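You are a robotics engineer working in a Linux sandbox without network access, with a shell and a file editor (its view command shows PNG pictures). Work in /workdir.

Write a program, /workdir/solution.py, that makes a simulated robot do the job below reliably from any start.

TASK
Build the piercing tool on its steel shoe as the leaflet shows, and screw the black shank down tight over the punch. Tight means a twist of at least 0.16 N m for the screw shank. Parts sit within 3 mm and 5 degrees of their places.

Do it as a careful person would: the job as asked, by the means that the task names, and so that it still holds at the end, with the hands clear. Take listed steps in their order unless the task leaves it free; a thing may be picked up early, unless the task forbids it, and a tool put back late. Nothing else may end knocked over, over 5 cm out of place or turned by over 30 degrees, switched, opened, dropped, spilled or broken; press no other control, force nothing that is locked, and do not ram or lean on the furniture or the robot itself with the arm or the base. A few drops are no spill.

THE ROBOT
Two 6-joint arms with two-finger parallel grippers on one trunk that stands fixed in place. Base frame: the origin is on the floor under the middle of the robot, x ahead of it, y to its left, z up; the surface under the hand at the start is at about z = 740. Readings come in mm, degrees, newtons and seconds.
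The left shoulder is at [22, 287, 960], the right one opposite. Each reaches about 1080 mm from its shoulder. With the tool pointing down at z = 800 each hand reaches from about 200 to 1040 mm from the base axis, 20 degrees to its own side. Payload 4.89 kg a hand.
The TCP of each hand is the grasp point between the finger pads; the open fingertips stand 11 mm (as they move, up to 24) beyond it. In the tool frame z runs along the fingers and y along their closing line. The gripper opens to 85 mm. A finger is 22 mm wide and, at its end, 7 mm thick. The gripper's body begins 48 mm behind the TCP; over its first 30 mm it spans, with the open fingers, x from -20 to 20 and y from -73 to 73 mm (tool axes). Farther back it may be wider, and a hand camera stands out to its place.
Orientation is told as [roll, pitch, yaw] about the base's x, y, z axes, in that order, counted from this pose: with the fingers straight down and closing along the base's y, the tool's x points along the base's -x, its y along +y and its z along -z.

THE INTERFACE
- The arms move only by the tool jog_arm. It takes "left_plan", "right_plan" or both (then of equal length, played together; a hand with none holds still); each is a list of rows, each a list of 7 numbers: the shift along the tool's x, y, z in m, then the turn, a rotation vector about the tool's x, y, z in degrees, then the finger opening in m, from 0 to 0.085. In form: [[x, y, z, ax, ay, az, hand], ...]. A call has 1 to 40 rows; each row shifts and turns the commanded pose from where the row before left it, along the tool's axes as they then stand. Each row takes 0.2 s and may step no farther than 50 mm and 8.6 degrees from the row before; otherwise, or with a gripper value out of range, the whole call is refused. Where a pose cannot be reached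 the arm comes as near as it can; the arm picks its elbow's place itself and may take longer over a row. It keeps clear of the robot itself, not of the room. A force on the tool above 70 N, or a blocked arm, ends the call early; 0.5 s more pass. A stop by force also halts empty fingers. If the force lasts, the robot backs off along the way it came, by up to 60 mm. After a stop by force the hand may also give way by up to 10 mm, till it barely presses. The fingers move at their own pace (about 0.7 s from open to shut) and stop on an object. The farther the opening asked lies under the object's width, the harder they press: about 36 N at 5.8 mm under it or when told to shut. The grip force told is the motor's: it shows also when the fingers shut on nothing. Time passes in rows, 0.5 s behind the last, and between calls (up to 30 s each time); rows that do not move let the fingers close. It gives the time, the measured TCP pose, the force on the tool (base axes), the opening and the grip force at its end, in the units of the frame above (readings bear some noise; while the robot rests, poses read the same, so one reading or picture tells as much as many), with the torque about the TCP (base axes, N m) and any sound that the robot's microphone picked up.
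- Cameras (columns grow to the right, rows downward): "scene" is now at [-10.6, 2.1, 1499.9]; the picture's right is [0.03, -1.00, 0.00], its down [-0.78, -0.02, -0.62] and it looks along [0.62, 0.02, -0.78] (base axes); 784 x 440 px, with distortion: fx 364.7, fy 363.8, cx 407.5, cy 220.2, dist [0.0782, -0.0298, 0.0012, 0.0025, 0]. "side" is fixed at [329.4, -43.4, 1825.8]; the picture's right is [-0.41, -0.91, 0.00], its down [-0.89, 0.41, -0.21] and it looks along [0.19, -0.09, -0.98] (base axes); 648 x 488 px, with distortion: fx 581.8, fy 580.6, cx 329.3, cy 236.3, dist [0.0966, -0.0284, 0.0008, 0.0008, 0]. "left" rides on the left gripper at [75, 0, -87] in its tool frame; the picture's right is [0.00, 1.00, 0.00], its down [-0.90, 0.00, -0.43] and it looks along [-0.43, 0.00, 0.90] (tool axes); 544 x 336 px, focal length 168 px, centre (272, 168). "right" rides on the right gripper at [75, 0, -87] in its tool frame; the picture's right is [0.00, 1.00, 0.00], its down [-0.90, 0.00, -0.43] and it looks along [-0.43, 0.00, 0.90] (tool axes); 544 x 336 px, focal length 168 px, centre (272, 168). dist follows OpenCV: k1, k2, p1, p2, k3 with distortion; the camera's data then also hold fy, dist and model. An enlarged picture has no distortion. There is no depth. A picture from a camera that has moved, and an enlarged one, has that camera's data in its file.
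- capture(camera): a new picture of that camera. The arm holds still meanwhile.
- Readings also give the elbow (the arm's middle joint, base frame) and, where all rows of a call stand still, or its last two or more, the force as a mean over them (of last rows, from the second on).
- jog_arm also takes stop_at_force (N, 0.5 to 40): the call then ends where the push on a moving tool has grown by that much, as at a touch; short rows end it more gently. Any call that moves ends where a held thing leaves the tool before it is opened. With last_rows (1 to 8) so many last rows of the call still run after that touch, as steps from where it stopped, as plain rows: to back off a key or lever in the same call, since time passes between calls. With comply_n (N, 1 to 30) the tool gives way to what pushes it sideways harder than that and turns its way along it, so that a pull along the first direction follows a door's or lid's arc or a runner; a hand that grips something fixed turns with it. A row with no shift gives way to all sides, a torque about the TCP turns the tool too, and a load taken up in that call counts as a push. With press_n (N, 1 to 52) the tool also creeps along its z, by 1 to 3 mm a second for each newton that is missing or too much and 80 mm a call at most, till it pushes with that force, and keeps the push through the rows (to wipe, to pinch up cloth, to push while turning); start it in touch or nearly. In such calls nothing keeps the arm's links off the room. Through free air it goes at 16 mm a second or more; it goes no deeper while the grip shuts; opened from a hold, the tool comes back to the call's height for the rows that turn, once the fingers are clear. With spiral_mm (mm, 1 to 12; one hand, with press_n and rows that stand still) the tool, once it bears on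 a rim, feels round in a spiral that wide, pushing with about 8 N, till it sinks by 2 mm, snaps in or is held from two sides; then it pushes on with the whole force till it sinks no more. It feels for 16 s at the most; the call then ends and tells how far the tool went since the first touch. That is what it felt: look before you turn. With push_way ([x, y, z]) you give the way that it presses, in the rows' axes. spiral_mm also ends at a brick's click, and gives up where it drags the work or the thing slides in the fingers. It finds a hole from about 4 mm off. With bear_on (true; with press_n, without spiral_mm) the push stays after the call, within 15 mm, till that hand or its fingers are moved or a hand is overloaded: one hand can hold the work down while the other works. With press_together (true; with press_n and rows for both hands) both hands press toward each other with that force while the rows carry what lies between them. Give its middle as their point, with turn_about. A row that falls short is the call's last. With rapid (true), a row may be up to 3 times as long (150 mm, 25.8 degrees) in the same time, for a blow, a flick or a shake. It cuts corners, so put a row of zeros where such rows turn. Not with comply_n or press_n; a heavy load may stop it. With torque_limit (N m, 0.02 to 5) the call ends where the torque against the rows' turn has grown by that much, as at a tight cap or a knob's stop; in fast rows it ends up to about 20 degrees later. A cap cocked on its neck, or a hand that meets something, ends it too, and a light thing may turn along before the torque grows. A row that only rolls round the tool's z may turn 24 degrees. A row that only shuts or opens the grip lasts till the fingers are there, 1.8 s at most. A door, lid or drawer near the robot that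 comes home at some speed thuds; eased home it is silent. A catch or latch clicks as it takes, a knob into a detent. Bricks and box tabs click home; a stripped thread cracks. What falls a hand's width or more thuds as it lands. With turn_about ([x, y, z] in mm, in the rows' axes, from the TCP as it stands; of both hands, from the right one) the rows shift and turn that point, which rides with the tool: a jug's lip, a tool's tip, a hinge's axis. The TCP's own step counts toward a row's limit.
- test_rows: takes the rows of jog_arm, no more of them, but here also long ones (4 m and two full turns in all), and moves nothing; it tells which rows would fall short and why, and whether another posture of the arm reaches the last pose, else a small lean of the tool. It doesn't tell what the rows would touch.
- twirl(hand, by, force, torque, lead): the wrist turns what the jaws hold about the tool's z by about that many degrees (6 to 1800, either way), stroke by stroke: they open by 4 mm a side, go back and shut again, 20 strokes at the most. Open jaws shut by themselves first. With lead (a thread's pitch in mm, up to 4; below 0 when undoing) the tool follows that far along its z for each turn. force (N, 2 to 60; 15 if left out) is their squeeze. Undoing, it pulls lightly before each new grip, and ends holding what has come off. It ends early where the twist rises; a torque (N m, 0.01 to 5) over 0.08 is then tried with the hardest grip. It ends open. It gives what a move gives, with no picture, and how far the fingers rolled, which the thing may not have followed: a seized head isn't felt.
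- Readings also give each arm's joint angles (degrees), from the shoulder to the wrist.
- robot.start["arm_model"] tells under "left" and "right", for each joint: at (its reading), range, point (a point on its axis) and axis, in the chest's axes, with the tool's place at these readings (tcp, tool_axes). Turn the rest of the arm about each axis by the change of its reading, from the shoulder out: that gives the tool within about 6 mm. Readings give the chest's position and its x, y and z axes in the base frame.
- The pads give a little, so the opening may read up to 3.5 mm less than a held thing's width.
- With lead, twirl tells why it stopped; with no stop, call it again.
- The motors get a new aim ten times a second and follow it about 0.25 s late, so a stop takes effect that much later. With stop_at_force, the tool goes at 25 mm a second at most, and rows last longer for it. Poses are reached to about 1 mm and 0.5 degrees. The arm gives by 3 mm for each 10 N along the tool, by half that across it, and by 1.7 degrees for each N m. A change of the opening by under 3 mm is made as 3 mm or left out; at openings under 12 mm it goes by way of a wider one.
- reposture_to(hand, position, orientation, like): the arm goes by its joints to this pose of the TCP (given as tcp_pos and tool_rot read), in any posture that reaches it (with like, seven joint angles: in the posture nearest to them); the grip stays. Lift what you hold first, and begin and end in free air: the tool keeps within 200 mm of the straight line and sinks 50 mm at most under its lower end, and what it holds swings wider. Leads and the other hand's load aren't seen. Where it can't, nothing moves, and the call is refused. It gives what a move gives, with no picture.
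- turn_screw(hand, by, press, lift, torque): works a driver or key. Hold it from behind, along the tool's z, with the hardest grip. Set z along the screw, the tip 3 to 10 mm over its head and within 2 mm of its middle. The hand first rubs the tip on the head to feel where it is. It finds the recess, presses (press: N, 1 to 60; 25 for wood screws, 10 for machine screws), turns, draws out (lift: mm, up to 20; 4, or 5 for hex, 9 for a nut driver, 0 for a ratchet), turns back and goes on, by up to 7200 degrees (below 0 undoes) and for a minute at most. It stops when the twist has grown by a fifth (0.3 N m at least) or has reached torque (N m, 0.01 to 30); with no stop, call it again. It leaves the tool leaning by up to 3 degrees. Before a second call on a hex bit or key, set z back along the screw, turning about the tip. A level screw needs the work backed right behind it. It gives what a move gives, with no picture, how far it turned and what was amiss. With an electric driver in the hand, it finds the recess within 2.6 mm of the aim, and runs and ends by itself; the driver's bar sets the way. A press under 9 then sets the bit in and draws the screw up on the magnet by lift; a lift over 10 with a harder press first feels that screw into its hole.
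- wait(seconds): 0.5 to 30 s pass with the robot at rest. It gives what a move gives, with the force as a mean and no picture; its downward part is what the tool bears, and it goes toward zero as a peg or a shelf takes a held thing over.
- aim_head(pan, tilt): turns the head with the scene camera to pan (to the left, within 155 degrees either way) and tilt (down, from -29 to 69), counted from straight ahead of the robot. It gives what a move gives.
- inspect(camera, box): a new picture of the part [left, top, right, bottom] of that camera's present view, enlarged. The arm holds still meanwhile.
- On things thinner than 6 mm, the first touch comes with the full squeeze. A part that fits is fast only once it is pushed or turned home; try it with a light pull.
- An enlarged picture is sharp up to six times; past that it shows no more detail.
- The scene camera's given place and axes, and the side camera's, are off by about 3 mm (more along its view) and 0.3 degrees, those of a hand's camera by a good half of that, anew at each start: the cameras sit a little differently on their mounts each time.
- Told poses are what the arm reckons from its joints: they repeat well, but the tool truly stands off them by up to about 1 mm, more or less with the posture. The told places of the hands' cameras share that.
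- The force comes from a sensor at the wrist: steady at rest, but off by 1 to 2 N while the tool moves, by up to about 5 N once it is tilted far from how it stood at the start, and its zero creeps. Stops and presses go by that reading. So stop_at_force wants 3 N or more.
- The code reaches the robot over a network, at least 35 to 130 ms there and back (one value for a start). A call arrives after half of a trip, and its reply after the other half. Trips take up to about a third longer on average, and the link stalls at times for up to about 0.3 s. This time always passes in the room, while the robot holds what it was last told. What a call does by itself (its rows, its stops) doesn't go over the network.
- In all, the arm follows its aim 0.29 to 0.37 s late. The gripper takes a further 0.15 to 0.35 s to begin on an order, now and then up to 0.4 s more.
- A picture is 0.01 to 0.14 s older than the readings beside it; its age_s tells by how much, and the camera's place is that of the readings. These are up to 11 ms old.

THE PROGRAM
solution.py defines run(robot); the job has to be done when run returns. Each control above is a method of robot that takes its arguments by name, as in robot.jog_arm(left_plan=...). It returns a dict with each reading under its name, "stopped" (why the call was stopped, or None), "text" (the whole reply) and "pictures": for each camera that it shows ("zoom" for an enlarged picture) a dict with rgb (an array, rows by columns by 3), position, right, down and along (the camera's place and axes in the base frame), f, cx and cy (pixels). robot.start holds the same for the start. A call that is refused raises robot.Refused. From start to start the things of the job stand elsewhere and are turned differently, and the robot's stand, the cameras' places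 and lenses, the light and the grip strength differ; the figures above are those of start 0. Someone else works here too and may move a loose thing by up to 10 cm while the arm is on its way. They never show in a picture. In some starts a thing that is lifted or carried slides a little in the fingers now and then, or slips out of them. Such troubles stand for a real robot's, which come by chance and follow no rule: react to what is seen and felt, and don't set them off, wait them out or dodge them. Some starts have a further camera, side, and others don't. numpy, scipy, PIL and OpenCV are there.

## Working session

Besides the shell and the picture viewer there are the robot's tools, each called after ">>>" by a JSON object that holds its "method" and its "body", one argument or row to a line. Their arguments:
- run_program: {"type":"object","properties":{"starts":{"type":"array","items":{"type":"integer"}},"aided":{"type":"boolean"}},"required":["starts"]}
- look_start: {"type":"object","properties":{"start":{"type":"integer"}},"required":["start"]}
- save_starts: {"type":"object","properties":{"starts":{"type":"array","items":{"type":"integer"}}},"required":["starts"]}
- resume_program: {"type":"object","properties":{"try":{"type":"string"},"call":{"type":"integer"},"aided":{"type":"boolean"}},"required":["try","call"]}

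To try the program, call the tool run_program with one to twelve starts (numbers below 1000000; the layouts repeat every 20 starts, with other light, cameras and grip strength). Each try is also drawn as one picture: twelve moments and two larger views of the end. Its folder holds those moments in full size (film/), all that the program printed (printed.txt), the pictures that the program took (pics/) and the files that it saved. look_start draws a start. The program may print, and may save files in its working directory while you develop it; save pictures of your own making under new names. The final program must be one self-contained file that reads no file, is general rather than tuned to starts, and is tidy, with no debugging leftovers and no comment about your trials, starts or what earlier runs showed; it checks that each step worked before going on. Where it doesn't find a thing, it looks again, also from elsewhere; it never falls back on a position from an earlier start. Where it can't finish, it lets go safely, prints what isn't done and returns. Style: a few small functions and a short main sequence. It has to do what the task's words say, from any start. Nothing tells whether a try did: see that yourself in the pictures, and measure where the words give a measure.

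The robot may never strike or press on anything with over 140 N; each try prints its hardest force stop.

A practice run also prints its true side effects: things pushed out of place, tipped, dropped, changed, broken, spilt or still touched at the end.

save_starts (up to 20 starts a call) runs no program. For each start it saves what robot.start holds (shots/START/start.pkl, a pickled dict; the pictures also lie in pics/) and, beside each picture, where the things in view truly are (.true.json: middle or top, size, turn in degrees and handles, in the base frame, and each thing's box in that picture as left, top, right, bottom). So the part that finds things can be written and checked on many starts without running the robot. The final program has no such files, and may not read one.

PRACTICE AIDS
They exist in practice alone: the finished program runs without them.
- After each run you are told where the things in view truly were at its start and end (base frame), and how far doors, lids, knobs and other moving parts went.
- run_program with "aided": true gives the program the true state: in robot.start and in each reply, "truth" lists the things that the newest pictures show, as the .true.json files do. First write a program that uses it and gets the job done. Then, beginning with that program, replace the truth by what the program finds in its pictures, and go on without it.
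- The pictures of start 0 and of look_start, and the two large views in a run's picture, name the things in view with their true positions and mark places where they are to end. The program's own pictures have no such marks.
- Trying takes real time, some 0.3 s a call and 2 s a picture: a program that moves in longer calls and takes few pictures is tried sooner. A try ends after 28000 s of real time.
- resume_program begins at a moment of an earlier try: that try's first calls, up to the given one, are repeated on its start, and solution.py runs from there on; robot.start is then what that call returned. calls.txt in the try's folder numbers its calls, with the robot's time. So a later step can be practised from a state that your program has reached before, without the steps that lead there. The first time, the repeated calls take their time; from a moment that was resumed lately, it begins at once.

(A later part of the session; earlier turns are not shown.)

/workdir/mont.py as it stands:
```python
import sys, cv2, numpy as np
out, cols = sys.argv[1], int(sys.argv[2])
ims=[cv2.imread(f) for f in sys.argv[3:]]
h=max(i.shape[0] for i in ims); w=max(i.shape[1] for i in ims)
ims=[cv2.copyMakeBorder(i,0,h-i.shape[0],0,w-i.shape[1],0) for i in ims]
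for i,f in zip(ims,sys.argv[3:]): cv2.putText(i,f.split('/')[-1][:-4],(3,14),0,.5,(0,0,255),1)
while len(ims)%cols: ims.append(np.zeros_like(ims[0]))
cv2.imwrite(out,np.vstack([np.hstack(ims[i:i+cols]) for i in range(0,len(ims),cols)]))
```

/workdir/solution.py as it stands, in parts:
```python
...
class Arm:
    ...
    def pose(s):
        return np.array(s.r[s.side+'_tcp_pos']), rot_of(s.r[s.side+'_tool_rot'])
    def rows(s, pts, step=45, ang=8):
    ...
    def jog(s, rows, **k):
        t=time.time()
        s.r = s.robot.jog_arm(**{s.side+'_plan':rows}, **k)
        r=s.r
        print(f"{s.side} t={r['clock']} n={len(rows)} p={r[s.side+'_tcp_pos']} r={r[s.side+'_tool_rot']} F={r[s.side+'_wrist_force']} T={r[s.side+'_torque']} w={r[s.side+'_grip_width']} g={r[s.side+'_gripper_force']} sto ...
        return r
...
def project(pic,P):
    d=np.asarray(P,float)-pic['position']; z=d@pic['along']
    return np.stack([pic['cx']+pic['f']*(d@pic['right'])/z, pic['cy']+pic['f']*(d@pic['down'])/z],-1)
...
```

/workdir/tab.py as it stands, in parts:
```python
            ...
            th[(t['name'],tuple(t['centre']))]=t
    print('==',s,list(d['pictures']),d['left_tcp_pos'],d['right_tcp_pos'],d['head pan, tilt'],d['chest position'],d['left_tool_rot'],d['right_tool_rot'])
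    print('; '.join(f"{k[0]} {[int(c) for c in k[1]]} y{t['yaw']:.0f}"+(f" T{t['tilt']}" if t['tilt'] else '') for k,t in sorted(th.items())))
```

View /workdir/pics/a.png

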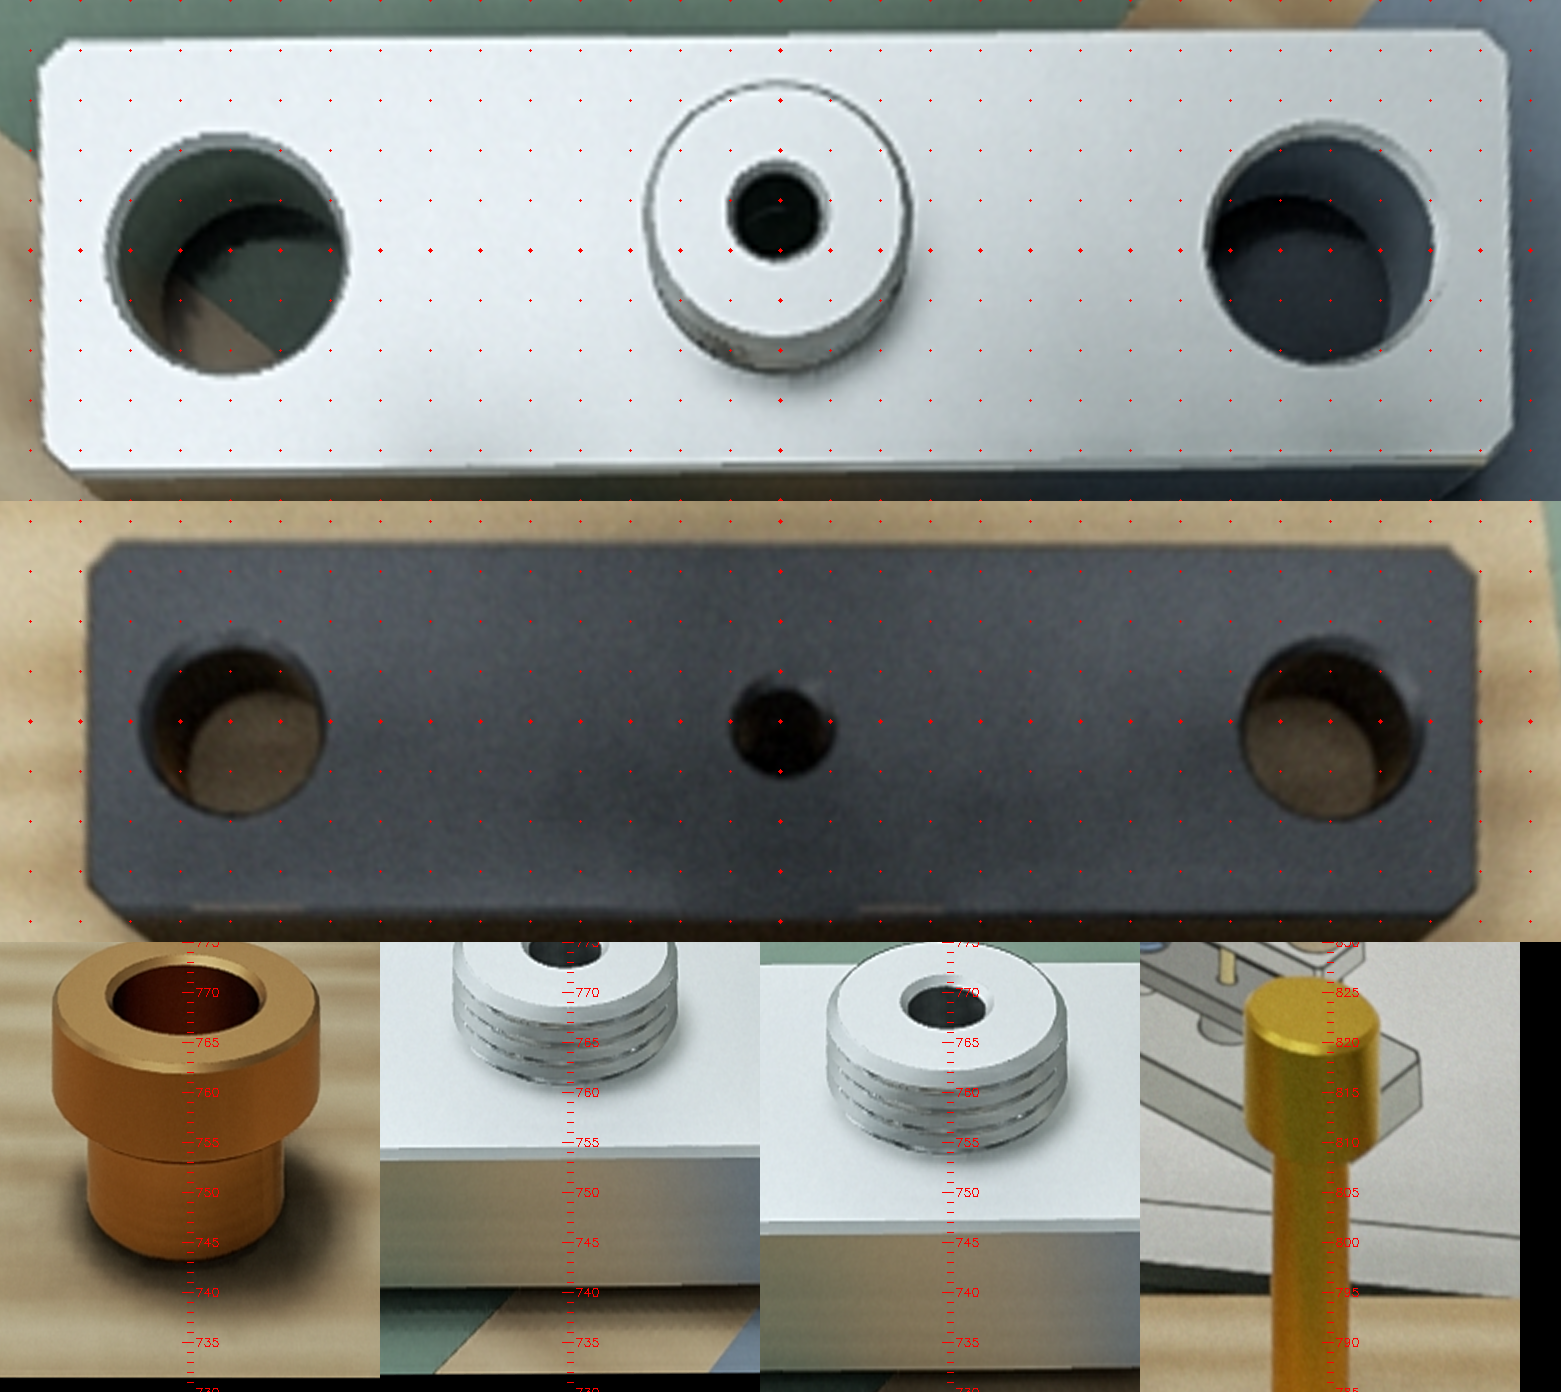

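```bash
cd /workdir; cat > dev/core.py <<'E'
import itertools
import cv2
import numpy as np
from scipy.ndimage import map_coordinates
from scipy.optimize import minimize
from scipy.spatial.transform import Rotation as Rot
from numpy.linalg import inv, norm

TABLE = 740.0
FLIP = np.array([-1.0, 1.0, -1.0])

def pose(x=0.0, y=0.0, z=0.0, yaw=0.0, pitch=0.0, roll=0.0):
    T = np.eye(4)
    T[:3, :3] = Rot.from_euler("ZYX", [yaw, pitch, roll], degrees=True).as_matrix()
    T[:3, 3] = x, y, z
    return T

def numbers(T):
    return np.r_[T[:3, 3], Rot.from_matrix(T[:3, :3]).as_euler("ZYX", degrees=True)]

def carry(T, P):
    return P @ T[:3, :3].T + T[:3, 3]

def ring(r, z, x=0.0, y=0.0):
    a = np.linspace(0, 2 * np.pi, int(12 + 3 * r), endpoint=False)
    return np.c_[x + r * np.cos(a), y + r * np.sin(a), z + 0 * a, -np.sin(a), np.cos(a), 0 * a]

def line(a, b, gap=3.0):
    d = np.subtract(b, a)
    P = np.linspace(a, b, int(norm(d) / gap) + 4)[1:-1]
    return np.c_[P, np.tile(d / norm(d), (len(P), 1))]

def bore(r, z, x=0.0, y=0.0):
    return np.r_[ring(r + 1, z, x, y), ring(r, z - 1, x, y)]

def slab(w, l, z):
    C = np.array([[1, 1], [-1, 1], [-1, -1], [1, -1], [1, 1]]) * [w / 2 - 0.5, l / 2 - 0.5]
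    return np.vstack([line([*a, z], [*b, z], 4) for a, b in zip(C, C[1:])])

# stack: (radius, z0, z1)
SHAPES = {
 'pin':    dict(stack=[(5, .8, 29.2)], top=[ring(4.2, 30)], h=30, w=10),
 'pillar': dict(stack=[(8, 1.5, 111.5)], top=[ring(6.5, 113)], h=113, w=16),
 'punch':  dict(stack=[(4, .5, 62), (7, 62, 73.2)], top=[ring(6.2, 74)], h=74, w=14),
 'button': dict(stack=[(13.5, .8, 23.2)], top=[ring(12.7, 24), bore(4.25, 24)], h=24, w=27),
 'spring': dict(stack=[(15, 0, 32)], top=[ring(8.5, 32)], h=32, w=30),
 'bush':   dict(stack=[(11, .8, 13), (15, 13, 22.2)], top=[ring(14.2, 23), bore(8.3, 23)], h=23, w=30),
 'shank':  dict(stack=[(18, 1, 21), (12.5, 22, 46)], top=[ring(10.5, 48)], h=48, w=36),
 'stripper': dict(stack=[], top=[slab(140, 38, 12), bore(8.4, 12, 55), bore(8.4, 12, -55), bore(4.5, 12)], h=12, w=38),
 'plate':  dict(stack=[], top=[slab(148, 44, 14), bore(11.25, 14, 55), bore(11.25, 14, -55), ring(12.5, 21), ring(11.5, 22), bore(4.25, 22)], h=14, w=44),
 'shoe':   dict(stack=[], top=[slab(100, 176, 25), bore(13.85, 25), bore(8.25, 25, 0, 55), bore(8.25, 25, 0, -55), bore(5.25, 25, 31, -26)], h=25, w=100),
}

def edges(kind, eye):
    """Visible edge points with tangents, seen from eye (part frame)."""
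    s = SHAPES[kind]
    E = list(s['top'])
    for r, z0, z1 in s['stack']:
        E += [ring(r, z0), ring(r, z1)]
        if norm(eye[:2]) > r:
            for sign in (-1, 1):
                a = np.arctan2(eye[1], eye[0]) + sign * np.arccos(r / norm(eye[:2]))
                xy = r * np.cos(a), r * np.sin(a)
                E.append(line([*xy, z0], [*xy, z1], 1.5))
    E = np.vstack(E)
    d = eye - E[:, :3]
    Q = E[:, :3] + np.arange(1, 60, 1.5)[:, None, None] * d / norm(d, axis=1)[:, None]
    for r, z0, z1 in s['stack']:
        keep = ~((norm(Q[..., :2], axis=2) < r - .1) & (Q[..., 2] > z0) & (Q[..., 2] < z1)).any(0)
        E, Q = E[keep], Q[:, keep]
    return E

class View:
    def __init__(self, pic, fix=np.eye(4)):
        self.pic, self.cache = pic, {}
        self.told = np.eye(4)
        self.told[:3] = np.c_[pic['right'], pic['down'], pic['along'], pic['position']]
        self.T = self.told @ fix
    def pixels(self, P):
        Q = (P - self.T[:3, 3]) @ self.T[:3, :3]
        return Q[..., :2] / Q[..., 2:] * self.pic['f'] + [self.pic['cx'] - .5, self.pic['cy'] - .5]
    def tensor(self, blur):
        if blur not in self.cache:
            im = cv2.GaussianBlur(np.log(self.pic['rgb'].astype(np.float32) + 20), (0, 0), blur)
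            gx, gy = (cv2.Sobel(im, -1, *d) * blur / 8 for d in ((1, 0), (0, 1)))
            self.cache[blur] = [(gx * gx).mean(2), (gx * gy).mean(2), (gy * gy).mean(2)]
        return self.cache[blur]
    def score(self, E, Ts, blur):
        R, t = np.swapaxes(Ts[..., :3, :3], -1, -2), Ts[..., None, :3, 3]
        uv = self.pixels(E[:, :3] @ R + t)
        d = self.pixels((E[:, :3] + .1 * E[:, 3:]) @ R + t) - uv
        u, v = np.moveaxis(d / norm(d, axis=-1, keepdims=True), -1, 0)
        a, b, c = (map_coordinates(j, [uv[..., 1], uv[..., 0]], order=1) for j in self.tensor(blur))
        across = np.maximum(a * v * v - 2 * b * u * v + c * u * u, 0)
        along = np.maximum(a + c - across, 0)
        return (np.log1p(np.sqrt(across) / .02) - np.log1p(np.sqrt(along) / .02)).mean(-1)

def fit(view, kind, T0, span, frame=None, stiff=0.0):
    """span: half ranges of x, y, z, yaw, pitch, roll in frame."""
    frame = T0 if frame is None else frame
    span = np.array(span, float); free = np.flatnonzero(span)
    rest = inv(frame) @ T0
    def moved(q):
        q = np.atleast_2d(q)
        n = np.zeros((len(q), 6)); n[:, free] = q
        D = np.tile(np.eye(4), (len(q), 1, 1))
        D[:, :3, :3] = Rot.from_euler('ZYX', n[:, 3:], degrees=True).as_matrix(); D[:, :3, 3] = n[:, :3]
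        return frame @ D @ rest
    E = edges(kind, (inv(T0) @ view.T)[:3, 3])
    grid = np.array(list(itertools.product(*[np.arange(-(s // 1.5), s // 1.5 + 1) * 1.5 for s in span[free]])))
    px = view.pic['f'] / norm(T0[:3, 3] - view.T[:3, 3])
    b0 = round(max(1., .6 * px), 1)
    q = grid[np.argmax(view.score(E[::2], moved(grid), b0))]
    for blur in (b0, round(max(1., b0 / 2), 1), 1.0):
        E = edges(kind, (inv(moved(q)[0]) @ view.T)[:3, 3])
        def cost(q):
            Q = q + np.r_[np.zeros((1, len(q))), np.eye(len(q)) * .02, -np.eye(len(q)) * .02]
            c = stiff * np.log1p(Q ** 2).sum(1) - view.score(E, moved(Q), blur)
            return c[0], (c[1:len(q) + 1] - c[len(q) + 1:]) / .04
        q = minimize(cost, q, jac=True, method='L-BFGS-B', options=dict(maxiter=30)).x
    T = moved(q)[0]
    sc = float(view.score(E, T, 1.0))
    DBG(view, kind, T, E, sc, q)
    return T, sc

def tips(width):
    return np.sqrt(57.5 ** 2 - (width / 2 - 5.5) ** 2) - 33

CAMERA = np.array([[0, .903, .429, -75], [1, 0, 0, 0], [0, .429, -.903, 87], [0, 0, 0, 1]])

class Arm:
    def __init__(self, robot, side):
        self.robot, self.side, self.fix, self.gap = robot, side, np.eye(4), 85.0
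        self.read(robot.start)
    def read(self, reply):
        self.reply = reply
        self.T = pose(*reply[self.side + '_tcp_pos'], *reply[self.side + '_tool_rot'][::-1])
        self.width = reply[self.side + '_grip_width']
        LOG(self, reply)
    def jog(self, rows, **opts):
        self.read(self.robot.jog_arm(**{self.side + '_plan': rows}, **opts))
        return self.reply['stopped']
    def move(self, *goals, step=40.0, **opts):
        rows, T = [], self.T
        for goal in goals:
            a, b = numbers(T), numbers(goal)
            n = int(max(norm((b - a)[:3]) / step, norm((b - a)[3:]) / 7)) + 1
            for q in np.linspace(a, b, n + 1)[1:]:
                D, T = inv(T) @ pose(*q), pose(*q)
                rows.append([*(D[:3, 3] * FLIP / 1000), *(Rot.from_matrix(D[:3, :3]).as_rotvec(degrees=True) * FLIP), self.gap / 1000])
        rows.append([0] * 6 + [self.gap / 1000])
        rows = np.array(rows).tolist()
        for i in range(0, len(rows), 40):
            if self.jog(rows[i:i + 40], **opts):
                return False
        return True
    def settle(self, goal):
        for _ in range(4):
            d = numbers(inv(goal) @ self.T)
            if norm(d[:2]) < .25 and abs(d[2]) < 1 and norm(d[3:]) < .25: break
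            self.move(goal)
    def still(self, n=1, **opts):
        return self.jog([[0] * 6 + [self.gap / 1000]] * n, **opts)
    def fingers(self, gap):
        self.gap = gap
        self.still()
    def travel(self, goal, z):
        a, b = self.T.copy(), goal.copy()
        a[2, 3], b[2, 3] = max(z, a[2, 3]), max(z, b[2, 3])
        return self.move(a, b, goal)
    def look(self, P):
        Q = carry(inv(self.T @ CAMERA), np.array(P))
        uv = Q[:, :2] / Q[:, 2:] * 168 + [272, 168]
        box = np.r_[np.maximum(uv.min(0) - 4, 0), np.minimum(uv.max(0) + 4, [544, 336])]
        reply = self.robot.inspect(camera=self.side, box=[int(v) for v in box])
        self.last = reply
        return View(reply['pictures']['zoom'], self.fix)
    def look_at(self, kind, T, margin):
        P = edges(kind, (inv(T) @ self.T @ CAMERA)[:3, 3])[:, :3]
        return self.look(np.vstack([carry(T, P) + d * margin for d in np.r_[np.eye(3)[:2], -np.eye(3)[:2]]]))

def calibrate(arm, shoe):
    views = []
    for x, y, z, yaw in ((0, 0, 130, 0), (0, -25, 80, -80), (0, 25, 80, 80)):
        arm.travel(shoe @ pose(x, y, z, yaw), 900)
        views.append(arm.look_at('shoe', shoe, 10))
        if len(views) == 1:
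            shoe, sc = fit(views[0], 'shoe', shoe, (12, 12, 0, 3, 0, 0))
    E = edges('shoe', np.array([0, 0, 500.]))
    def cost(q, blur):
        for v in views: v.T = v.told @ pose(*q[:3], *q[3:6] / 3)
        T = shoe @ pose(q[6], q[7], 0, q[8])
        return .002 * q[:3] @ q[:3] + .02 * q[3:6] @ q[3:6] - sum(v.score(E, T, blur) for v in views)
    q = np.zeros(9)
    for blur in (6., 3., 1.5, 1.):
        r = minimize(cost, q, args=(blur,), method='L-BFGS-B', options=dict(eps=.01, maxiter=40)); q = r.x
    arm.fix = pose(*q[:3], *q[3:6] / 3)
    arm.shoe = shoe @ pose(q[6], q[7], 0, q[8])
    print('CAL', arm.side, q.round(2), numbers(arm.shoe).round(2), r.fun)
    for v in views: DBG(v, 'shoe', arm.shoe, E, v.score(E, arm.shoe, 1.), q)
E
cat > dev/dbg.py <<'E'

import time as _t, pickle as _pk
_N=[0]
np.set_printoptions(suppress=True, linewidth=200)
def DBG(view, kind, T, E, sc, q):
    _N[0]+=1
    im=view.pic['rgb'][:,:,::-1].copy()
    for u,v in view.pixels(carry(T,E[:,:3])):
        if 0<=u<im.shape[1]-1 and 0<=v<im.shape[0]-1: im[int(round(v)),int(round(u))]=(0,0,255)
    cv2.putText(im,f'{kind} {sc:.2f}',(3,im.shape[0]-6),0,.6,(255,0,255),2)
    cv2.imwrite(f'fit{_N[0]:03d}.png',im)
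    print(f'  FIT{_N[0]:03d}',kind,f'{sc:.2f}',numbers(T).round(2),'q',np.round(q,2))
def LOG(a,r):
    s=a.side
    extra=[l for l in r['text'].split('\n') if not l.startswith(('clock','left_','right_','chest','head pan','left joints','right joints'))]
    print(f"   {s[0]} t={r['clock']} p={r[s+'_tcp_pos']} r={r[s+'_tool_rot']} F={r[s+'_wrist_force']} T={r[s+'_torque']} w={r[s+'_grip_width']} g={r[s+'_gripper_force']}", r['stopped'] or '', extra or '')
E
cat > dev/exp1.py <<'E'

NAMES={'stop pin':'pin','die button':'button','guide pillar':'pillar','stripper plate':'stripper','die spring':'spring','punch plate':'plate','guide bush':'bush','piercing punch':'punch','screw shank':'shank','die shoe':'shoe'}
DEPTH=dict(pin=11,button=10,pillar=26,stripper=9.5,spring=18,plate=11.5,bush=8,punch=10,shank=40)
def wrap(a,m=180): return (a+m)%(2*m)-m
def pick(arm,kind,T,yaw):
    s=SHAPES[kind]
    top=T[2,3]+s['h']
    arm.gap=s['w']+14
    arm.travel(pose(T[0,3],T[1,3],top+50,yaw),930)
    flat=not s['stack']
    T,sc=fit(arm.look_at(kind,T,10),kind,T,(8,8,0,4*flat,0,0))
    if flat: yaw=numbers(T)[3]
    H=pose(T[0,3],T[1,3],top-DEPTH[kind]+tips(s['w']),yaw)
    arm.move(H@pose(z=DEPTH[kind]+5)); 
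    arm.move(H,step=5,stop_at_force=8); arm.settle(H)
    arm.fingers(0)
    n=numbers(inv(arm.T)@T); print('held',n.round(2))
    held=pose(n[0],0,n[2],0,n[4],0)
    arm.move(arm.T@pose(z=35),step=10)
    return held
def place(arm,kind,held,goal,entry,yaw):
    s=SHAPES[kind]
    G=pose(*goal[:3,3],yaw)
    over=pose(z=entry+6-goal[2,3])@G
    arm.travel(over@inv(held),875-held[2,3])
    T,sc=fit(arm.look_at(kind,arm.T@held,6),kind,arm.T@held,(3,1,3,0,3,0),frame=arm.T@pose(z=-15),stiff=.01)
    print('inhand',numbers(inv(arm.T)@T).round(2),'pred',numbers(held).round(2))
    arm.settle(over@inv(held))
    arm.move(pose(z=-3)@G@inv(held),step=2,stop_at_force=6)
    print('bottom at',numbers(arm.T@held).round(1))
    arm.still(5,press_n=20)
    print('bottom at',numbers(arm.T@held).round(1))
    G[2,3]=(arm.T@held)[2,3]
    arm.fingers(s['w']+12)
    arm.move(arm.T@pose(z=45),step=15)
    T,sc=fit(arm.look_at(kind,G,6),kind,G,(3,3,3,0,0,0))
    print([ (t['name'],t['centre'],t['tilt'],t['foot_top_z']) for t in arm.last.get('truth',[]) if NAMES.get(t['name'])==kind])
def run(robot):
    L,R=Arm(robot,'left'),Arm(robot,'right')
    things={}
    for t in robot.start['truth']:
        if t['name'] in NAMES: things.setdefault(NAMES[t['name']],[]).append(pose(*t['centre'][:2],t['foot_top_z'][0],wrap(t['yaw'],90)))
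    shoe=pose(585,-75,TABLE)
    def park(a): a.travel(pose(400,550*(1 if a is L else -1),1030),1000)
    park(L); calibrate(R,shoe); park(R); calibrate(L,shoe)
    S=L.shoe
    def do(arm,kind,i,yaw,x,y,z,entry,yaw2):
        print('=====',kind)
        held=pick(arm,kind,things[kind][i],yaw)
        place(arm,kind,held,arm.shoe@pose(x,y,z-TABLE),entry,yaw2+numbers(arm.shoe)[3])
    do(L,'pin',0,97,31,-26,750,765,-30)
    do(L,'button',0,0,0,0,753,765,0)
    do(L,'pillar',1,97,0,-55,745,765,0)
    do(L,'pillar',0,97,0,55,745,765,0)
    do(L,'stripper',0,83,0,0,777,858,90)
    do(L,'spring',1,0,0,-55,789,858,0)
    do(L,'spring',0,0,0,55,789,858,0)
    park(L)
    do(R,'plate',0,-51,0,0,821,858,-90)
    do(R,'bush',0,0,0,55,822,858,0)
    do(R,'bush',1,0,0,-55,822,858,0)
    park(R)
    do(L,'punch',0,97,0,0,781,843,0)
    park(L)
    robot.inspect(camera='scene',box=[400,150,500,250])
E
cat dev/core.py dev/dbg.py dev/exp1.py > solution.py
```

```text
(no output)
```

>>> {"method": "run_program", "body": {
  "starts": [0],
  "aided": true
}}

```text
start 0: the program ran to its end; ended at 431 s after 243 calls; force stops 0; side effects: none; picture: runs/005_start0/film.png
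truly, at the start (base frame, mm): die button middle [465.0, -86.0, 752.0], turned -80.0 degrees; stop pin middle [741.0, 13.0, 775.0], turned -83.0 degrees; stripper plate middle [507.0, 335.0, 746.0], turned -97.0 degrees; guide pillar middle [726.0, 138.0, 802.0], turned -83.0 degrees; die spring middle [602.0, 197.0, 756.0], turned -112.0 degrees; guide bush middle [400.0, -35.0, 751.0], turned 1.0 degrees; guide pillar middle [731.0, 96.0, 802.0], turned -83.0 degrees; die spring middle [518.0, 84.0, 756.0], turned 59.0 degrees; guide bush middle [658.0, -228.0, 751.0], turned 11.0 degrees; punch plate middle [513.0, -390.0, 751.0], turned -51.0 degrees; piercing punch middle [736.0, 54.0, 783.0], turned -83.0 degrees; screw shank middle [711.0, -82.0, 757.0], turned -90.0 degrees; barrel nut middle [625.0, -535.0, 768.0], turned -90.0 degrees; stripper spring middle [535.0, -545.0, 752.0], turned -90.0 degrees; pillar block middle [733.0, 75.0, 755.0], turned -83.0 degrees; leaflet middle [895.0, -90.0, 873.0], turned -91.0 degrees
truly, at the end (base frame, mm): die button middle [585.0, -75.0, 767.0], turned -80.0 degrees; stop pin middle [616.0, -101.0, 766.0], turned 150.0 degrees; stripper plate middle [585.0, -75.0, 785.0], turned -90.0 degrees; guide pillar middle [585.0, -20.0, 802.0], turned 180.0 degrees; die spring middle [585.0, -20.0, 807.0], turned -112.0 degrees; guide bush middle [585.0, -20.0, 836.0], turned 0.0 degrees; guide pillar middle [585.0, -130.0, 801.0], turned 180.0 degrees; die spring middle [585.0, -130.0, 807.0], turned 60.0 degrees; guide bush middle [585.0, -130.0, 835.0], turned 12.0 degrees; punch plate middle [585.0, -75.0, 834.0], turned -90.0 degrees; piercing punch middle [585.0, -75.0, 820.0], turned -180.0 degrees; screw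 shank middle [711.0, -82.0, 757.0], turned -90.0 degrees; core pin middle [515.0, 639.0, 779.0], turned -90.0 degrees; stripper spring middle [535.0, -545.0, 752.0], turned -90.0 degrees; punch collar middle [535.0, -615.0, 747.0], turned -90.0 degrees; pin block middle [515.0, 660.0, 753.0], turned -90.0 degrees
, 55.3, 834.9] r=[0.1, 0.3, 97.0] F=[0.1, 0.1, -0.1] T=[-0.03, 0.02, -0.02] w=27.9 g=0.1  
   l t=400.1 p=[734.9, 55.0, 833.8] r=[0.0, -0.2, 97.0] F=[0.0, 0.5, -0.1] T=[-0.08, 0.01, -0.03] w=27.9 g=0.0  
   l t=401.2 p=[736.0, 55.1, 835.1] r=[0.1, 0.3, 97.0] F=[0.0, 0.3, -0.3] T=[-0.04, 0.01, -0.04] w=27.9 g=0.0  
   l t=402.4 p=[736.0, 55.1, 835.2] r=[0.1, 0.3, 97.0] F=[-0.2, 0.1, -0.4] T=[-0.03, -0.04, -0.03] w=14.1 g=35.9  
held [   0.53    0.38  -89.2  -180.      0.3     0.1 ]
   l t=404.1 p=[735.9, 55.4, 870.6] r=[0.1, 0.3, 97.0] F=[0.6, 0.4, -1.2] T=[-0.06, 0.08, -0.03] w=14.1 g=35.9  
   l t=408.6 p=[583.2, -75.0, 937.1] r=[0.3, -0.5, 0.3] F=[0.2, 0.2, -0.3] T=[-0.03, 0.04, -0.03] w=14.1 g=35.8  
  FIT040 punch 1.21 [587.77 -74.3  846.92   0.29  -2.54   0.3 ] q [ 0.23  0.21 -1.1  -2.34]
inhand [  3.79   0.21 -90.22   0.    -2.04   0.  ] pred [  0.53   0.   -89.2    0.     0.3    0.  ]
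   l t=409.9 p=[584.7, -73.9, 938.0] r=[-0.3, -0.5, -0.2] F=[0.5, -0.2, -0.6] T=[0.04, 0.08, -0.02] w=14.1 g=35.8  
   l t=411.0 p=[583.8, -74.9, 938.1] r=[0.3, 0.0, 0.3] F=[0.3, 0.1, -0.4] T=[-0.01, 0.05, -0.03] w=14.1 g=36.3  
   l t=412.1 p=[584.6, -73.7, 938.2] r=[-0.3, -0.5, 0.3] F=[0.3, 0.0, -0.6] T=[0.0, 0.04, -0.03] w=14.1 g=35.6  
   l t=413.1 p=[583.6, -73.9, 937.8] r=[0.2, 0.0, -0.2] F=[0.4, 0.3, -0.7] T=[-0.04, 0.07, -0.03] w=14.1 g=35.5  
   l t=420.9 p=[584.3, -74.0, 872.3] r=[-0.1, -0.3, 0.3] F=[0.4, 0.4, 1.0] T=[-0.03, 0.07, -0.01] w=14.1 g=35.3 stopped in row 36 (left hand): the force on the tool changed by as much as was asked; the commanded pose now lies on the row's line, as far along as the tool got ["stopped in row 36 (left hand): the force on the tool changed by as much as was asked; the commanded pose now lies on the row's line, as far along as the tool got"]
bottom at [585.3 -74.2 783.1   0.3  -0.   -0.1]
   l t=422.6 p=[584.3, -74.1, 872.2] r=[-0.2, -0.7, 0.3] F=[-0.5, 2.6, 18.7] T=[0.04, 0.1, -0.01] w=14.1 g=36.1  
bottom at [585.9 -74.4 783.    0.3  -0.4  -0.2]
   l t=424.2 p=[584.2, -73.9, 872.1] r=[-0.2, -0.7, 0.3] F=[0.5, 0.2, 0.3] T=[-0.04, 0.08, -0.02] w=26.5 g=0.0  
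   l t=425.9 p=[583.4, -74.1, 907.9] r=[-0.2, -0.8, 0.3] F=[0.2, 0.2, -0.4] T=[-0.03, 0.03, -0.04] w=26.5 g=0.0  
  FIT041 punch 0.77 [585.46 -74.48 782.88   0.13   0.     0.  ] q [ 0.37 -0.2  -0.13]
[('piercing punch', [585.0, -75.0, 820.0], 0, [783.0, 857.0])]
   l t=431.3 p=[400.5, 549.2, 1031.1] r=[0.1, 0.2, 0.2] F=[0.1, -0.2, -0.2] T=[0.02, 0.01, -0.03] w=26.5 g=0.0
```

```bash
cd /workdir; grep -v '^   [lr] t=' runs/005_start0/printed.txt | cut -c1-200; grep -n 'stopped\|\[.[a-z]' runs/005_start0/printed.txt | grep ' t=' | cut -c1-175
```

```text
  FIT001 shoe 1.42 [583.47 -74.38 740.    -0.21   0.     0.  ] q [-1.53  0.62 -0.21]
CAL right [ 0.75  0.48 -2.22  0.07 -0.2  -0.5   1.17  0.16  0.13] [584.65 -74.22 740.    -0.08   0.     0.  ] -4.936677899696531
  FIT002 shoe 1.71 [584.65 -74.22 740.    -0.08   0.     0.  ] q [ 0.75  0.48 -2.22  0.07 -0.2  -0.5   1.17  0.16  0.13]
  FIT003 shoe 1.49 [584.65 -74.22 740.    -0.08   0.     0.  ] q [ 0.75  0.48 -2.22  0.07 -0.2  -0.5   1.17  0.16  0.13]
  FIT004 shoe 1.75 [584.65 -74.22 740.    -0.08   0.     0.  ] q [ 0.75  0.48 -2.22  0.07 -0.2  -0.5   1.17  0.16  0.13]
  FIT005 shoe 1.56 [583.81 -75.55 740.     0.19   0.     0.  ] q [-1.19 -0.55  0.19]
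CAL left [ 1.13  0.6   0.41  0.08  0.1  -0.46  1.28  1.26 -0.06] [585.09 -74.29 740.     0.13   0.     0.  ] -4.687438248211872
  FIT006 shoe 1.55 [585.09 -74.29 740.     0.13   0.     0.  ] q [ 1.13  0.6   0.41  0.08  0.1  -0.46  1.28  1.26 -0.06]
  FIT007 shoe 1.42 [585.09 -74.29 740.     0.13   0.     0.  ] q [ 1.13  0.6   0.41  0.08  0.1  -0.46  1.28  1.26 -0.06]
  FIT008 shoe 1.72 [585.09 -74.29 740.     0.13   0.     0.  ] q [ 1.13  0.6   0.41  0.08  0.1  -0.46  1.28  1.26 -0.06]
===== pin
  FIT009 pin 1.19 [740.3   13.48 760.   -83.     0.     0.  ] q [-0.56 -0.64]
held [  0.33   0.32 -43.4  179.9    0.4    0.1 ]
  FIT010 pin 0.72 [ 619.12 -102.37  766.53  -29.7     0.55    0.  ] q [ 3.76 -0.09 -4.31  0.75]
inhand [  3.72  -0.09 -47.71  -0.     1.15  -0.  ] pred [  0.33   0.   -43.4    0.     0.4    0.  ]
bottom at [ 616.1 -100.7  751.   -29.7   -0.1   -0. ]
bottom at [ 616.8 -100.9  750.5  -29.7   -0.3    0.1]
  FIT011 pin 1.13 [ 616.02 -100.41  751.99  -29.87    0.      0.  ] q [-0.01 -0.24  1.48]
[('stop pin', [616.0, -101.0, 766.0], 0, [751.0, 781.0])]
===== button
  FIT012 button 1.34 [465.17 -85.48 740.   -80.     0.     0.  ] q [-0.48  0.26]
held [  0.84   0.18 -37.5  -80.     0.08   0.12]
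  FIT013 button 1.46 [584.45 -75.25 771.79   0.    -0.35   0.  ] q [-0.69 -0.35  0.79 -0.33]
inhand [  0.28  -0.35 -36.71   0.    -0.25   0.  ] pred [  0.84   0.   -37.5    0.     0.08   0.  ]
bottom at [585.6 -74.6 755.3   0.   -0.    0. ]
bottom at [585.7 -74.6 755.    0.   -0.1   0. ]
  FIT014 button 1.39 [584.45 -74.83 756.99   0.13   0.     0.  ] q [-0.64 -0.54  1.98]
[('die button', [585.0, -75.0, 767.0], 0, [755.0, 779.0])]
===== pillar
  FIT015 pillar 0.96 [730.41  96.53 746.   -83.     0.     0.  ] q [-0.6  -0.52]
held [   0.06    0.06 -111.5   179.8    -0.     -0.3 ]
  FIT016 pillar 1.39 [ 586.4  -130.45  772.52    0.3    -0.38   -0.3 ] q [ 0.23 -0.18  0.92 -0.47]
inhand [   1.09   -0.18 -110.58   -0.     -0.48   -0.  ] pred [   0.06    0.   -111.5     0.     -0.      0.  ]
bottom at [ 586.3 -129.   745.2    0.4   -0.1    0.1]
bottom at [ 586.7 -129.5  745.1    0.4   -0.2    0.1]
  FIT017 pillar 1.28 [ 586.11 -129.43  744.03    0.13    0.      0.  ] q [ 0.89 -0.15 -1.07]
[('guide pillar', [726.0, 138.0, 802.0], 0, [746.0, 859.0]), ('guide pillar', [585.0, -130.0, 801.0], 0, [745.0, 858.0])]
===== pillar
  FIT018 pillar 1.03 [725.3  138.42 746.   -83.     0.     0.  ] q [-0.5  -0.65]
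held [   0.65    0.91 -110.5  -179.7     0.4    -0.2 ]
  FIT019 pillar 1.34 [586.14 -19.03 770.92  -0.1   -1.14   0.1 ] q [-0.85 -0.12  0.56 -1.24]
inhand [   1.87   -0.12 -109.9     0.     -0.84   -0.  ] pred [   0.65    0.   -110.5     0.      0.4     0.  ]
bottom at [585.2 -19.4 745.4   0.5  -0.3   0.3]
bottom at [586.9 -19.4 745.1   0.5  -0.6   0.4]
  FIT020 pillar 1.19 [586.3  -19.49 743.79   0.13   0.     0.  ] q [ 1.34 -0.21 -1.34]
[('guide pillar', [585.0, -20.0, 801.0], 0, [745.0, 858.0]), ('guide pillar', [585.0, -130.0, 801.0], 0, [745.0, 858.0])]
===== stripper
  FIT021 stripper 1.66 [506.67 335.24 740.    82.79   0.     0.  ] q [ 0.2   0.36 -0.21]
held [  0.35   0.06 -25.8    0.29   0.4   -0.1 ]
  FIT022 stripper 1.46 [586.48 -74.03 865.25  90.3    0.23   0.  ] q [-0.46 -0.48  0.35  0.03]
inhand [ -0.12  -0.48 -25.45  -0.     0.43   0.  ] pred [  0.35   0.   -25.8    0.     0.4    0.  ]
bottom at [585.3 -73.4 779.   90.2  -0.3  -0.4]
bottom at [585.3 -73.5 778.9  90.2  -0.2  -0.1]
  FIT023 stripper 1.28 [585.62 -73.82 779.99  90.13   0.     0.  ] q [ 0.47 -0.54  1.08]
[('stripper plate', [586.0, -74.0, 785.0], 0, [779.0, 791.0])]
===== spring
  FIT024 spring 1.48 [518.19  84.01 740.    59.     0.     0.  ] q [ 0.11 -0.16]
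held [ -0.34  -0.12 -37.    59.    -0.14  -0.03]
  FIT025 spring 1.40 [ 585.26 -130.46  863.32   -0.      0.1     0.3 ] q [ 0.35 -0.36 -0.38  0.04]
inhand [ -0.01  -0.36 -37.38   0.    -0.1   -0.  ] pred [ -0.34   0.   -37.     0.    -0.14   0.  ]
bottom at [ 585.3 -128.1  789.     0.5    0.1    0.4]
bottom at [ 585.9 -129.4  786.7    0.5   -0.     0.6]
  FIT026 spring 1.16 [ 585.32 -128.43  791.32    0.13    0.      0.  ] q [0.11 0.85 4.62]
[('die spring', [602.0, 197.0, 756.0], 0, [740.0, 772.0]), ('die spring', [585.0, -129.0, 807.0], 0, [791.0, 823.0])]
===== spring
  FIT027 spring 1.48 [602.29 196.65 740.    68.     0.     0.  ] q [-0.22 -0.4 ]
held [  0.26   0.02 -38.1   68.     0.26   0.11]
  FIT028 spring 1.34 [585.8  -20.07 863.67   0.    -0.73  -0.1 ] q [ 0.89 -0.7  -0.44 -0.8 ]
inhand [  1.46  -0.7  -38.54  -0.    -0.53  -0.  ] pred [  0.26   0.   -38.1    0.     0.26   0.  ]
bottom at [585.1 -19.5 790.2  -0.    0.1  -0.2]
bottom at [586.3 -19.  786.7  -0.   -0.2  -0.3]
  FIT029 spring 1.10 [585.69 -20.21 791.2    0.13   0.     0.  ] q [ 0.73 -0.93  4.5 ]
[('die spring', [585.0, -21.0, 807.0], 0, [791.0, 823.0]), ('die spring', [585.0, -130.0, 807.0], 0, [791.0, 823.0])]
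===== plate
  FIT030 plate 1.69 [ 513.06 -389.73  740.    -50.56    0.      0.  ] q [-0.17  0.21  0.44]
held [  0.03   1.07 -24.6   -0.26   0.2    0.1 ]
  FIT031 plate 1.23 [584.29 -74.16 864.13 -90.1    0.07   0.  ] q [ 0.03 -0.21  0.23  0.17]
inhand [  0.03  -0.21 -24.37   0.     0.37   0.  ] pred [  0.03   0.   -24.6    0.     0.2    0.  ]
bottom at [584.5 -74.6 823.3 -90.1  -0.1   0. ]
bottom at [584.6 -74.4 823.1 -90.1   0.   -0.2]
  FIT032 plate 1.44 [584.48 -74.43 822.91 -90.08   0.     0.  ] q [ 0.21 -0.17 -0.2 ]
[('punch plate', [585.0, -75.0, 834.0], 0, [823.0, 845.0])]
===== bush
  FIT033 bush 1.44 [399.63 -34.52 740.     1.     0.     0.  ] q [-0.36  0.49]
held [  0.89  -0.05 -38.09   1.    -0.4   -0.21]
  FIT034 bush 1.40 [585.01 -18.51 865.13   0.    -0.79  -0.1 ] q [ 0.38  0.56 -0.08 -0.5 ]
inhand [  1.47   0.56 -38.17   0.    -0.89  -0.  ] pred [  0.89   0.   -38.09   0.    -0.4    0.  ]
bottom at [584.6 -19.4 824.2   0.   -0.2  -0.1]
bottom at [585.1 -17.4 821.7   0.   -0.5  -0.1]
  FIT035 bush 1.19 [584.86 -19.09 824.71  -0.08   0.     0.  ] q [0.14 0.13 3.  ]
[('guide bush', [585.0, -20.0, 835.0], 0, [824.0, 847.0]), ('guide bush', [658.0, -228.0, 751.0], 0, [740.0, 763.0])]
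===== bush
  FIT036 bush 1.35 [ 658.55 -227.85  740.     11.      0.      0.  ] q [0.57 0.05]
held [ -0.22   1.02 -38.59  10.8    0.02   0.41]
  FIT037 bush 1.35 [ 584.65 -128.79  864.83   -0.4    -0.22    0.  ] q [ 0.19  0.21  0.02 -0.34]
inhand [  0.12   0.21 -38.57  -0.    -0.32  -0.  ] pred [ -0.22   0.   -38.59   0.     0.02   0.  ]
bottom at [ 584.3 -129.2  823.8    0.2    0.    -0.1]
bottom at [ 585.2 -130.   821.7    0.1   -0.2    0. ]
  FIT038 bush 1.18 [ 584.56 -128.28  824.72   -0.08    0.      0.  ] q [-0.01  0.94  3.01]
[('guide bush', [585.0, -19.0, 836.0], 0, [824.0, 847.0]), ('guide bush', [585.0, -129.0, 835.0], 0, [824.0, 847.0])]
===== punch
  FIT039 punch 1.10 [735.46  55.09 746.   -83.     0.     0.  ] q [-1.15 -0.4 ]
held [   0.53    0.38  -89.2  -180.      0.3     0.1 ]
  FIT040 punch 1.21 [587.77 -74.3  846.92   0.29  -2.54   0.3 ] q [ 0.23  0.21 -1.1  -2.34]
inhand [  3.79   0.21 -90.22   0.    -2.04   0.  ] pred [  0.53   0.   -89.2    0.     0.3    0.  ]
bottom at [585.3 -74.2 783.1   0.3  -0.   -0.1]
bottom at [585.9 -74.4 783.    0.3  -0.4  -0.2]
  FIT041 punch 0.77 [585.46 -74.48 782.88   0.13   0.     0.  ] q [ 0.37 -0.2  -0.13]
[('piercing punch', [585.0, -75.0, 820.0], 0, [783.0, 857.0])]
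40:   l t=73.5 p=[615.5, -100.3, 794.4] r=[0.0, -0.5, -29.7] F=[-0.5, -0.2, 0.8] T=[0.04, 0.02, 0.01] w=10.1 g=35.8 stopped in row 13 (left hand): the force on the tool change
67:   l t=102.2 p=[584.7, -74.6, 792.8] r=[0.0, -0.1, 0.0] F=[-0.1, -0.1, -1.5] T=[0.02, -0.01, 0.01] w=27.3 g=35.6 stopped in row 11 (left hand): the force on the tool change
94:   l t=135.9 p=[586.0, -129.2, 856.7] r=[0.1, -0.1, 0.4] F=[0.1, -0.2, 0.3] T=[0.02, 0.05, 0.0] w=16.0 g=35.8 stopped in row 16 (left hand): the force on the tool changed b
121:   l t=169.8 p=[583.2, -20.0, 855.9] r=[0.3, -0.7, 0.5] F=[0.0, 0.0, 0.4] T=[-0.04, 0.1, -0.01] w=16.0 g=35.8 stopped in row 16 (left hand): the force on the tool changed 
149:   l t=209.2 p=[585.1, -74.1, 804.8] r=[-0.4, -0.7, 90.2] F=[0.1, -0.5, -2.3] T=[0.0, 0.05, -0.02] w=38.0 g=35.9 stopped in row 6 (left hand): the force on the tool change
176:   l t=246.8 p=[585.8, -128.4, 826.0] r=[0.4, 0.2, 0.5] F=[0.1, 0.0, 1.6] T=[0.11, 0.01, -0.02] w=30.0 g=35.2 stopped in row 40 (left hand): the force on the tool changed 
200:   l t=279.7 p=[584.7, -19.4, 828.3] r=[-0.2, -0.2, 0.0] F=[-0.1, -0.3, 2.8] T=[-0.01, 0.08, -0.03] w=30.0 g=36.2 stopped in row 40 (left hand): the force on the tool chan
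224:   r t=314.6 p=[584.5, -74.4, 847.9] r=[0.0, -0.3, -90.1] F=[0.5, 0.1, -1.4] T=[0.01, 0.09, 0.04] w=44.1 g=35.1 stopped in row 23 (right hand): the force on the tool chang
251:   r t=347.9 p=[583.8, -19.3, 862.3] r=[-0.1, 0.2, 0.0] F=[1.2, -0.6, 1.6] T=[0.04, 0.19, -0.01] w=30.0 g=35.5 stopped in row 24 (right hand): the force on the tool change
278:   r t=379.5 p=[584.5, -129.1, 862.4] r=[-0.1, 0.0, 0.2] F=[1.2, -0.3, 1.7] T=[0.09, 0.15, 0.02] w=30.0 g=36.0 stopped in row 23 (right hand): the force on the tool change
306:   l t=420.9 p=[584.3, -74.0, 872.3] r=[-0.1, -0.3, 0.3] F=[0.4, 0.4, 1.0] T=[-0.03, 0.07, -0.01] w=14.1 g=35.3 stopped in row 36 (left hand): the force on the tool change
```

View /workdir/runs/005_start0/film.png

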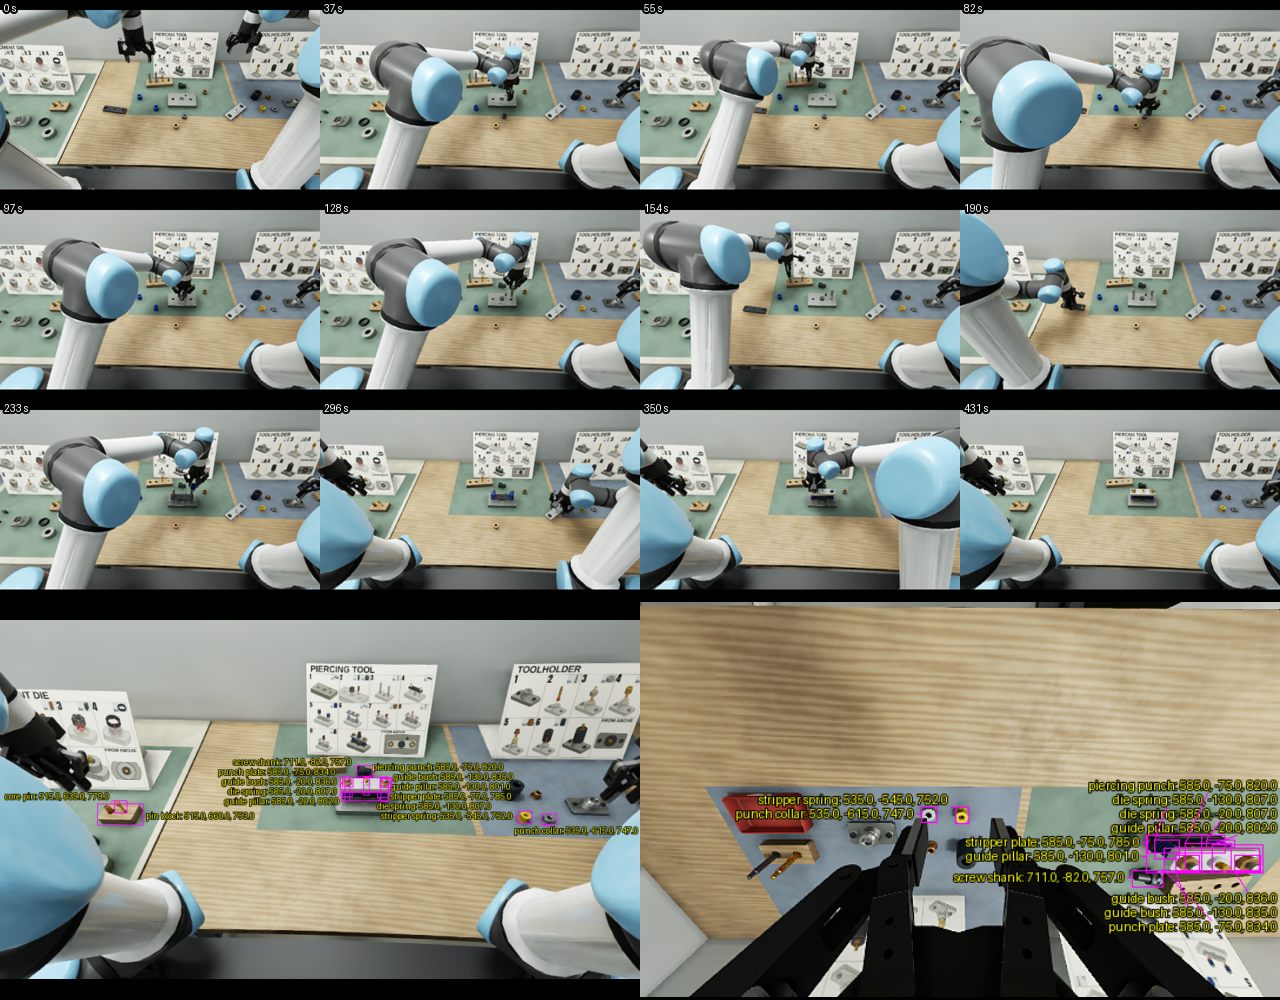

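```bash
cd /workdir; d=runs/005_start0; python3 mont.py pics/a.png 3 $d/fit{009,010,013,015,016,022,025,031,034,039,040,041}.png; sed -n 76,96p $d/printed.txt | cut -c1-140
```

```text
   l t=112.0 p=[730.2, 96.7, 909.2] r=[0.2, -0.1, 97.1] F=[0.5, 0.2, -0.1] T=[-0.03, 0.07, 0.0] w=29.6 g=0.1  
  FIT015 pillar 0.96 [730.41  96.53 746.   -83.     0.     0.  ] q [-0.6  -0.52]
   l t=113.3 p=[729.9, 97.0, 887.9] r=[-0.2, -0.1, 97.1] F=[0.1, -0.2, 0.3] T=[0.03, 0.01, -0.01] w=29.6 g=0.0  
   l t=115.5 p=[730.8, 95.7, 857.1] r=[-0.2, -0.1, 97.1] F=[0.5, -0.6, 0.1] T=[0.08, 0.08, -0.01] w=29.6 g=0.0  
   l t=116.6 p=[731.0, 96.5, 857.1] r=[0.4, 0.4, 97.1] F=[0.2, 0.0, 0.2] T=[0.0, 0.04, -0.02] w=29.6 g=0.0  
   l t=117.7 p=[729.7, 96.4, 858.2] r=[-0.2, -0.1, 97.1] F=[0.6, -0.1, 0.2] T=[0.02, 0.08, -0.02] w=29.6 g=0.1  
   l t=118.7 p=[731.0, 96.5, 857.5] r=[0.3, -0.1, 96.6] F=[0.0, -0.6, -0.4] T=[0.09, 0.01, -0.01] w=29.6 g=0.1  
   l t=119.8 p=[730.0, 96.4, 857.5] r=[-0.3, 0.0, 97.2] F=[0.6, -0.6, 0.1] T=[0.08, 0.08, -0.01] w=29.6 g=0.1  
   l t=121.1 p=[729.9, 96.4, 857.5] r=[-0.3, 0.0, 97.2] F=[0.5, -0.6, -0.1] T=[0.1, 0.1, -0.01] w=16.0 g=35.9  
held [   0.06    0.06 -111.5   179.8    -0.     -0.3 ]
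   l t=122.7 p=[730.0, 96.5, 892.1] r=[-0.3, 0.0, 97.2] F=[0.2, 0.2, -2.1] T=[-0.03, 0.03, -0.03] w=16.0 g=35.7  
   l t=127.6 p=[585.5, -129.7, 883.1] r=[-0.3, 0.1, 0.3] F=[-0.2, -0.2, -1.4] T=[0.03, -0.02, 0.0] w=16.0 g=35.2  
  FIT016 pillar 1.39 [ 586.4  -130.45  772.52    0.3    -0.38   -0.3 ] q [ 0.23 -0.18  0.92 -0.47]
inhand [   1.09   -0.18 -110.58   -0.     -0.48   -0.  ] pred [   0.06    0.   -111.5     0.     -0.      0.  ]
   l t=128.9 p=[585.4, -128.7, 882.5] r=[0.2, 0.2, -0.2] F=[-0.1, 0.3, -1.2] T=[-0.04, -0.02, 0.0] w=16.0 g=36.0  
   l t=130.0 p=[585.5, -130.0, 883.0] r=[0.2, -0.3, 0.3] F=[0.0, 0.1, -1.7] T=[-0.01, -0.01, -0.02] w=16.0 g=35.5  
   l t=131.1 p=[584.8, -128.8, 881.8] r=[-0.3, 0.2, 0.3] F=[0.3, -0.7, -1.7] T=[0.11, 0.05, -0.02] w=16.0 g=36.1  
   l t=132.1 p=[584.2, -129.0, 882.9] r=[0.1, -0.2, -0.1] F=[0.3, 0.0, -1.9] T=[0.0, 0.05, -0.02] w=16.0 g=36.1  
   l t=135.9 p=[586.0, -129.2, 856.7] r=[0.1, -0.1, 0.4] F=[0.1, -0.2, 0.3] T=[0.02, 0.05, 0.0] w=16.0 g=35.8 stopped in row 16 (left hand):
bottom at [ 586.3 -129.   745.2    0.4   -0.1    0.1]
   l t=137.6 p=[586.2, -129.7, 856.6] r=[0.1, -0.2, 0.4] F=[-2.6, 1.7, 17.8] T=[0.2, 0.2, -0.02] w=16.0 g=35.5  
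```

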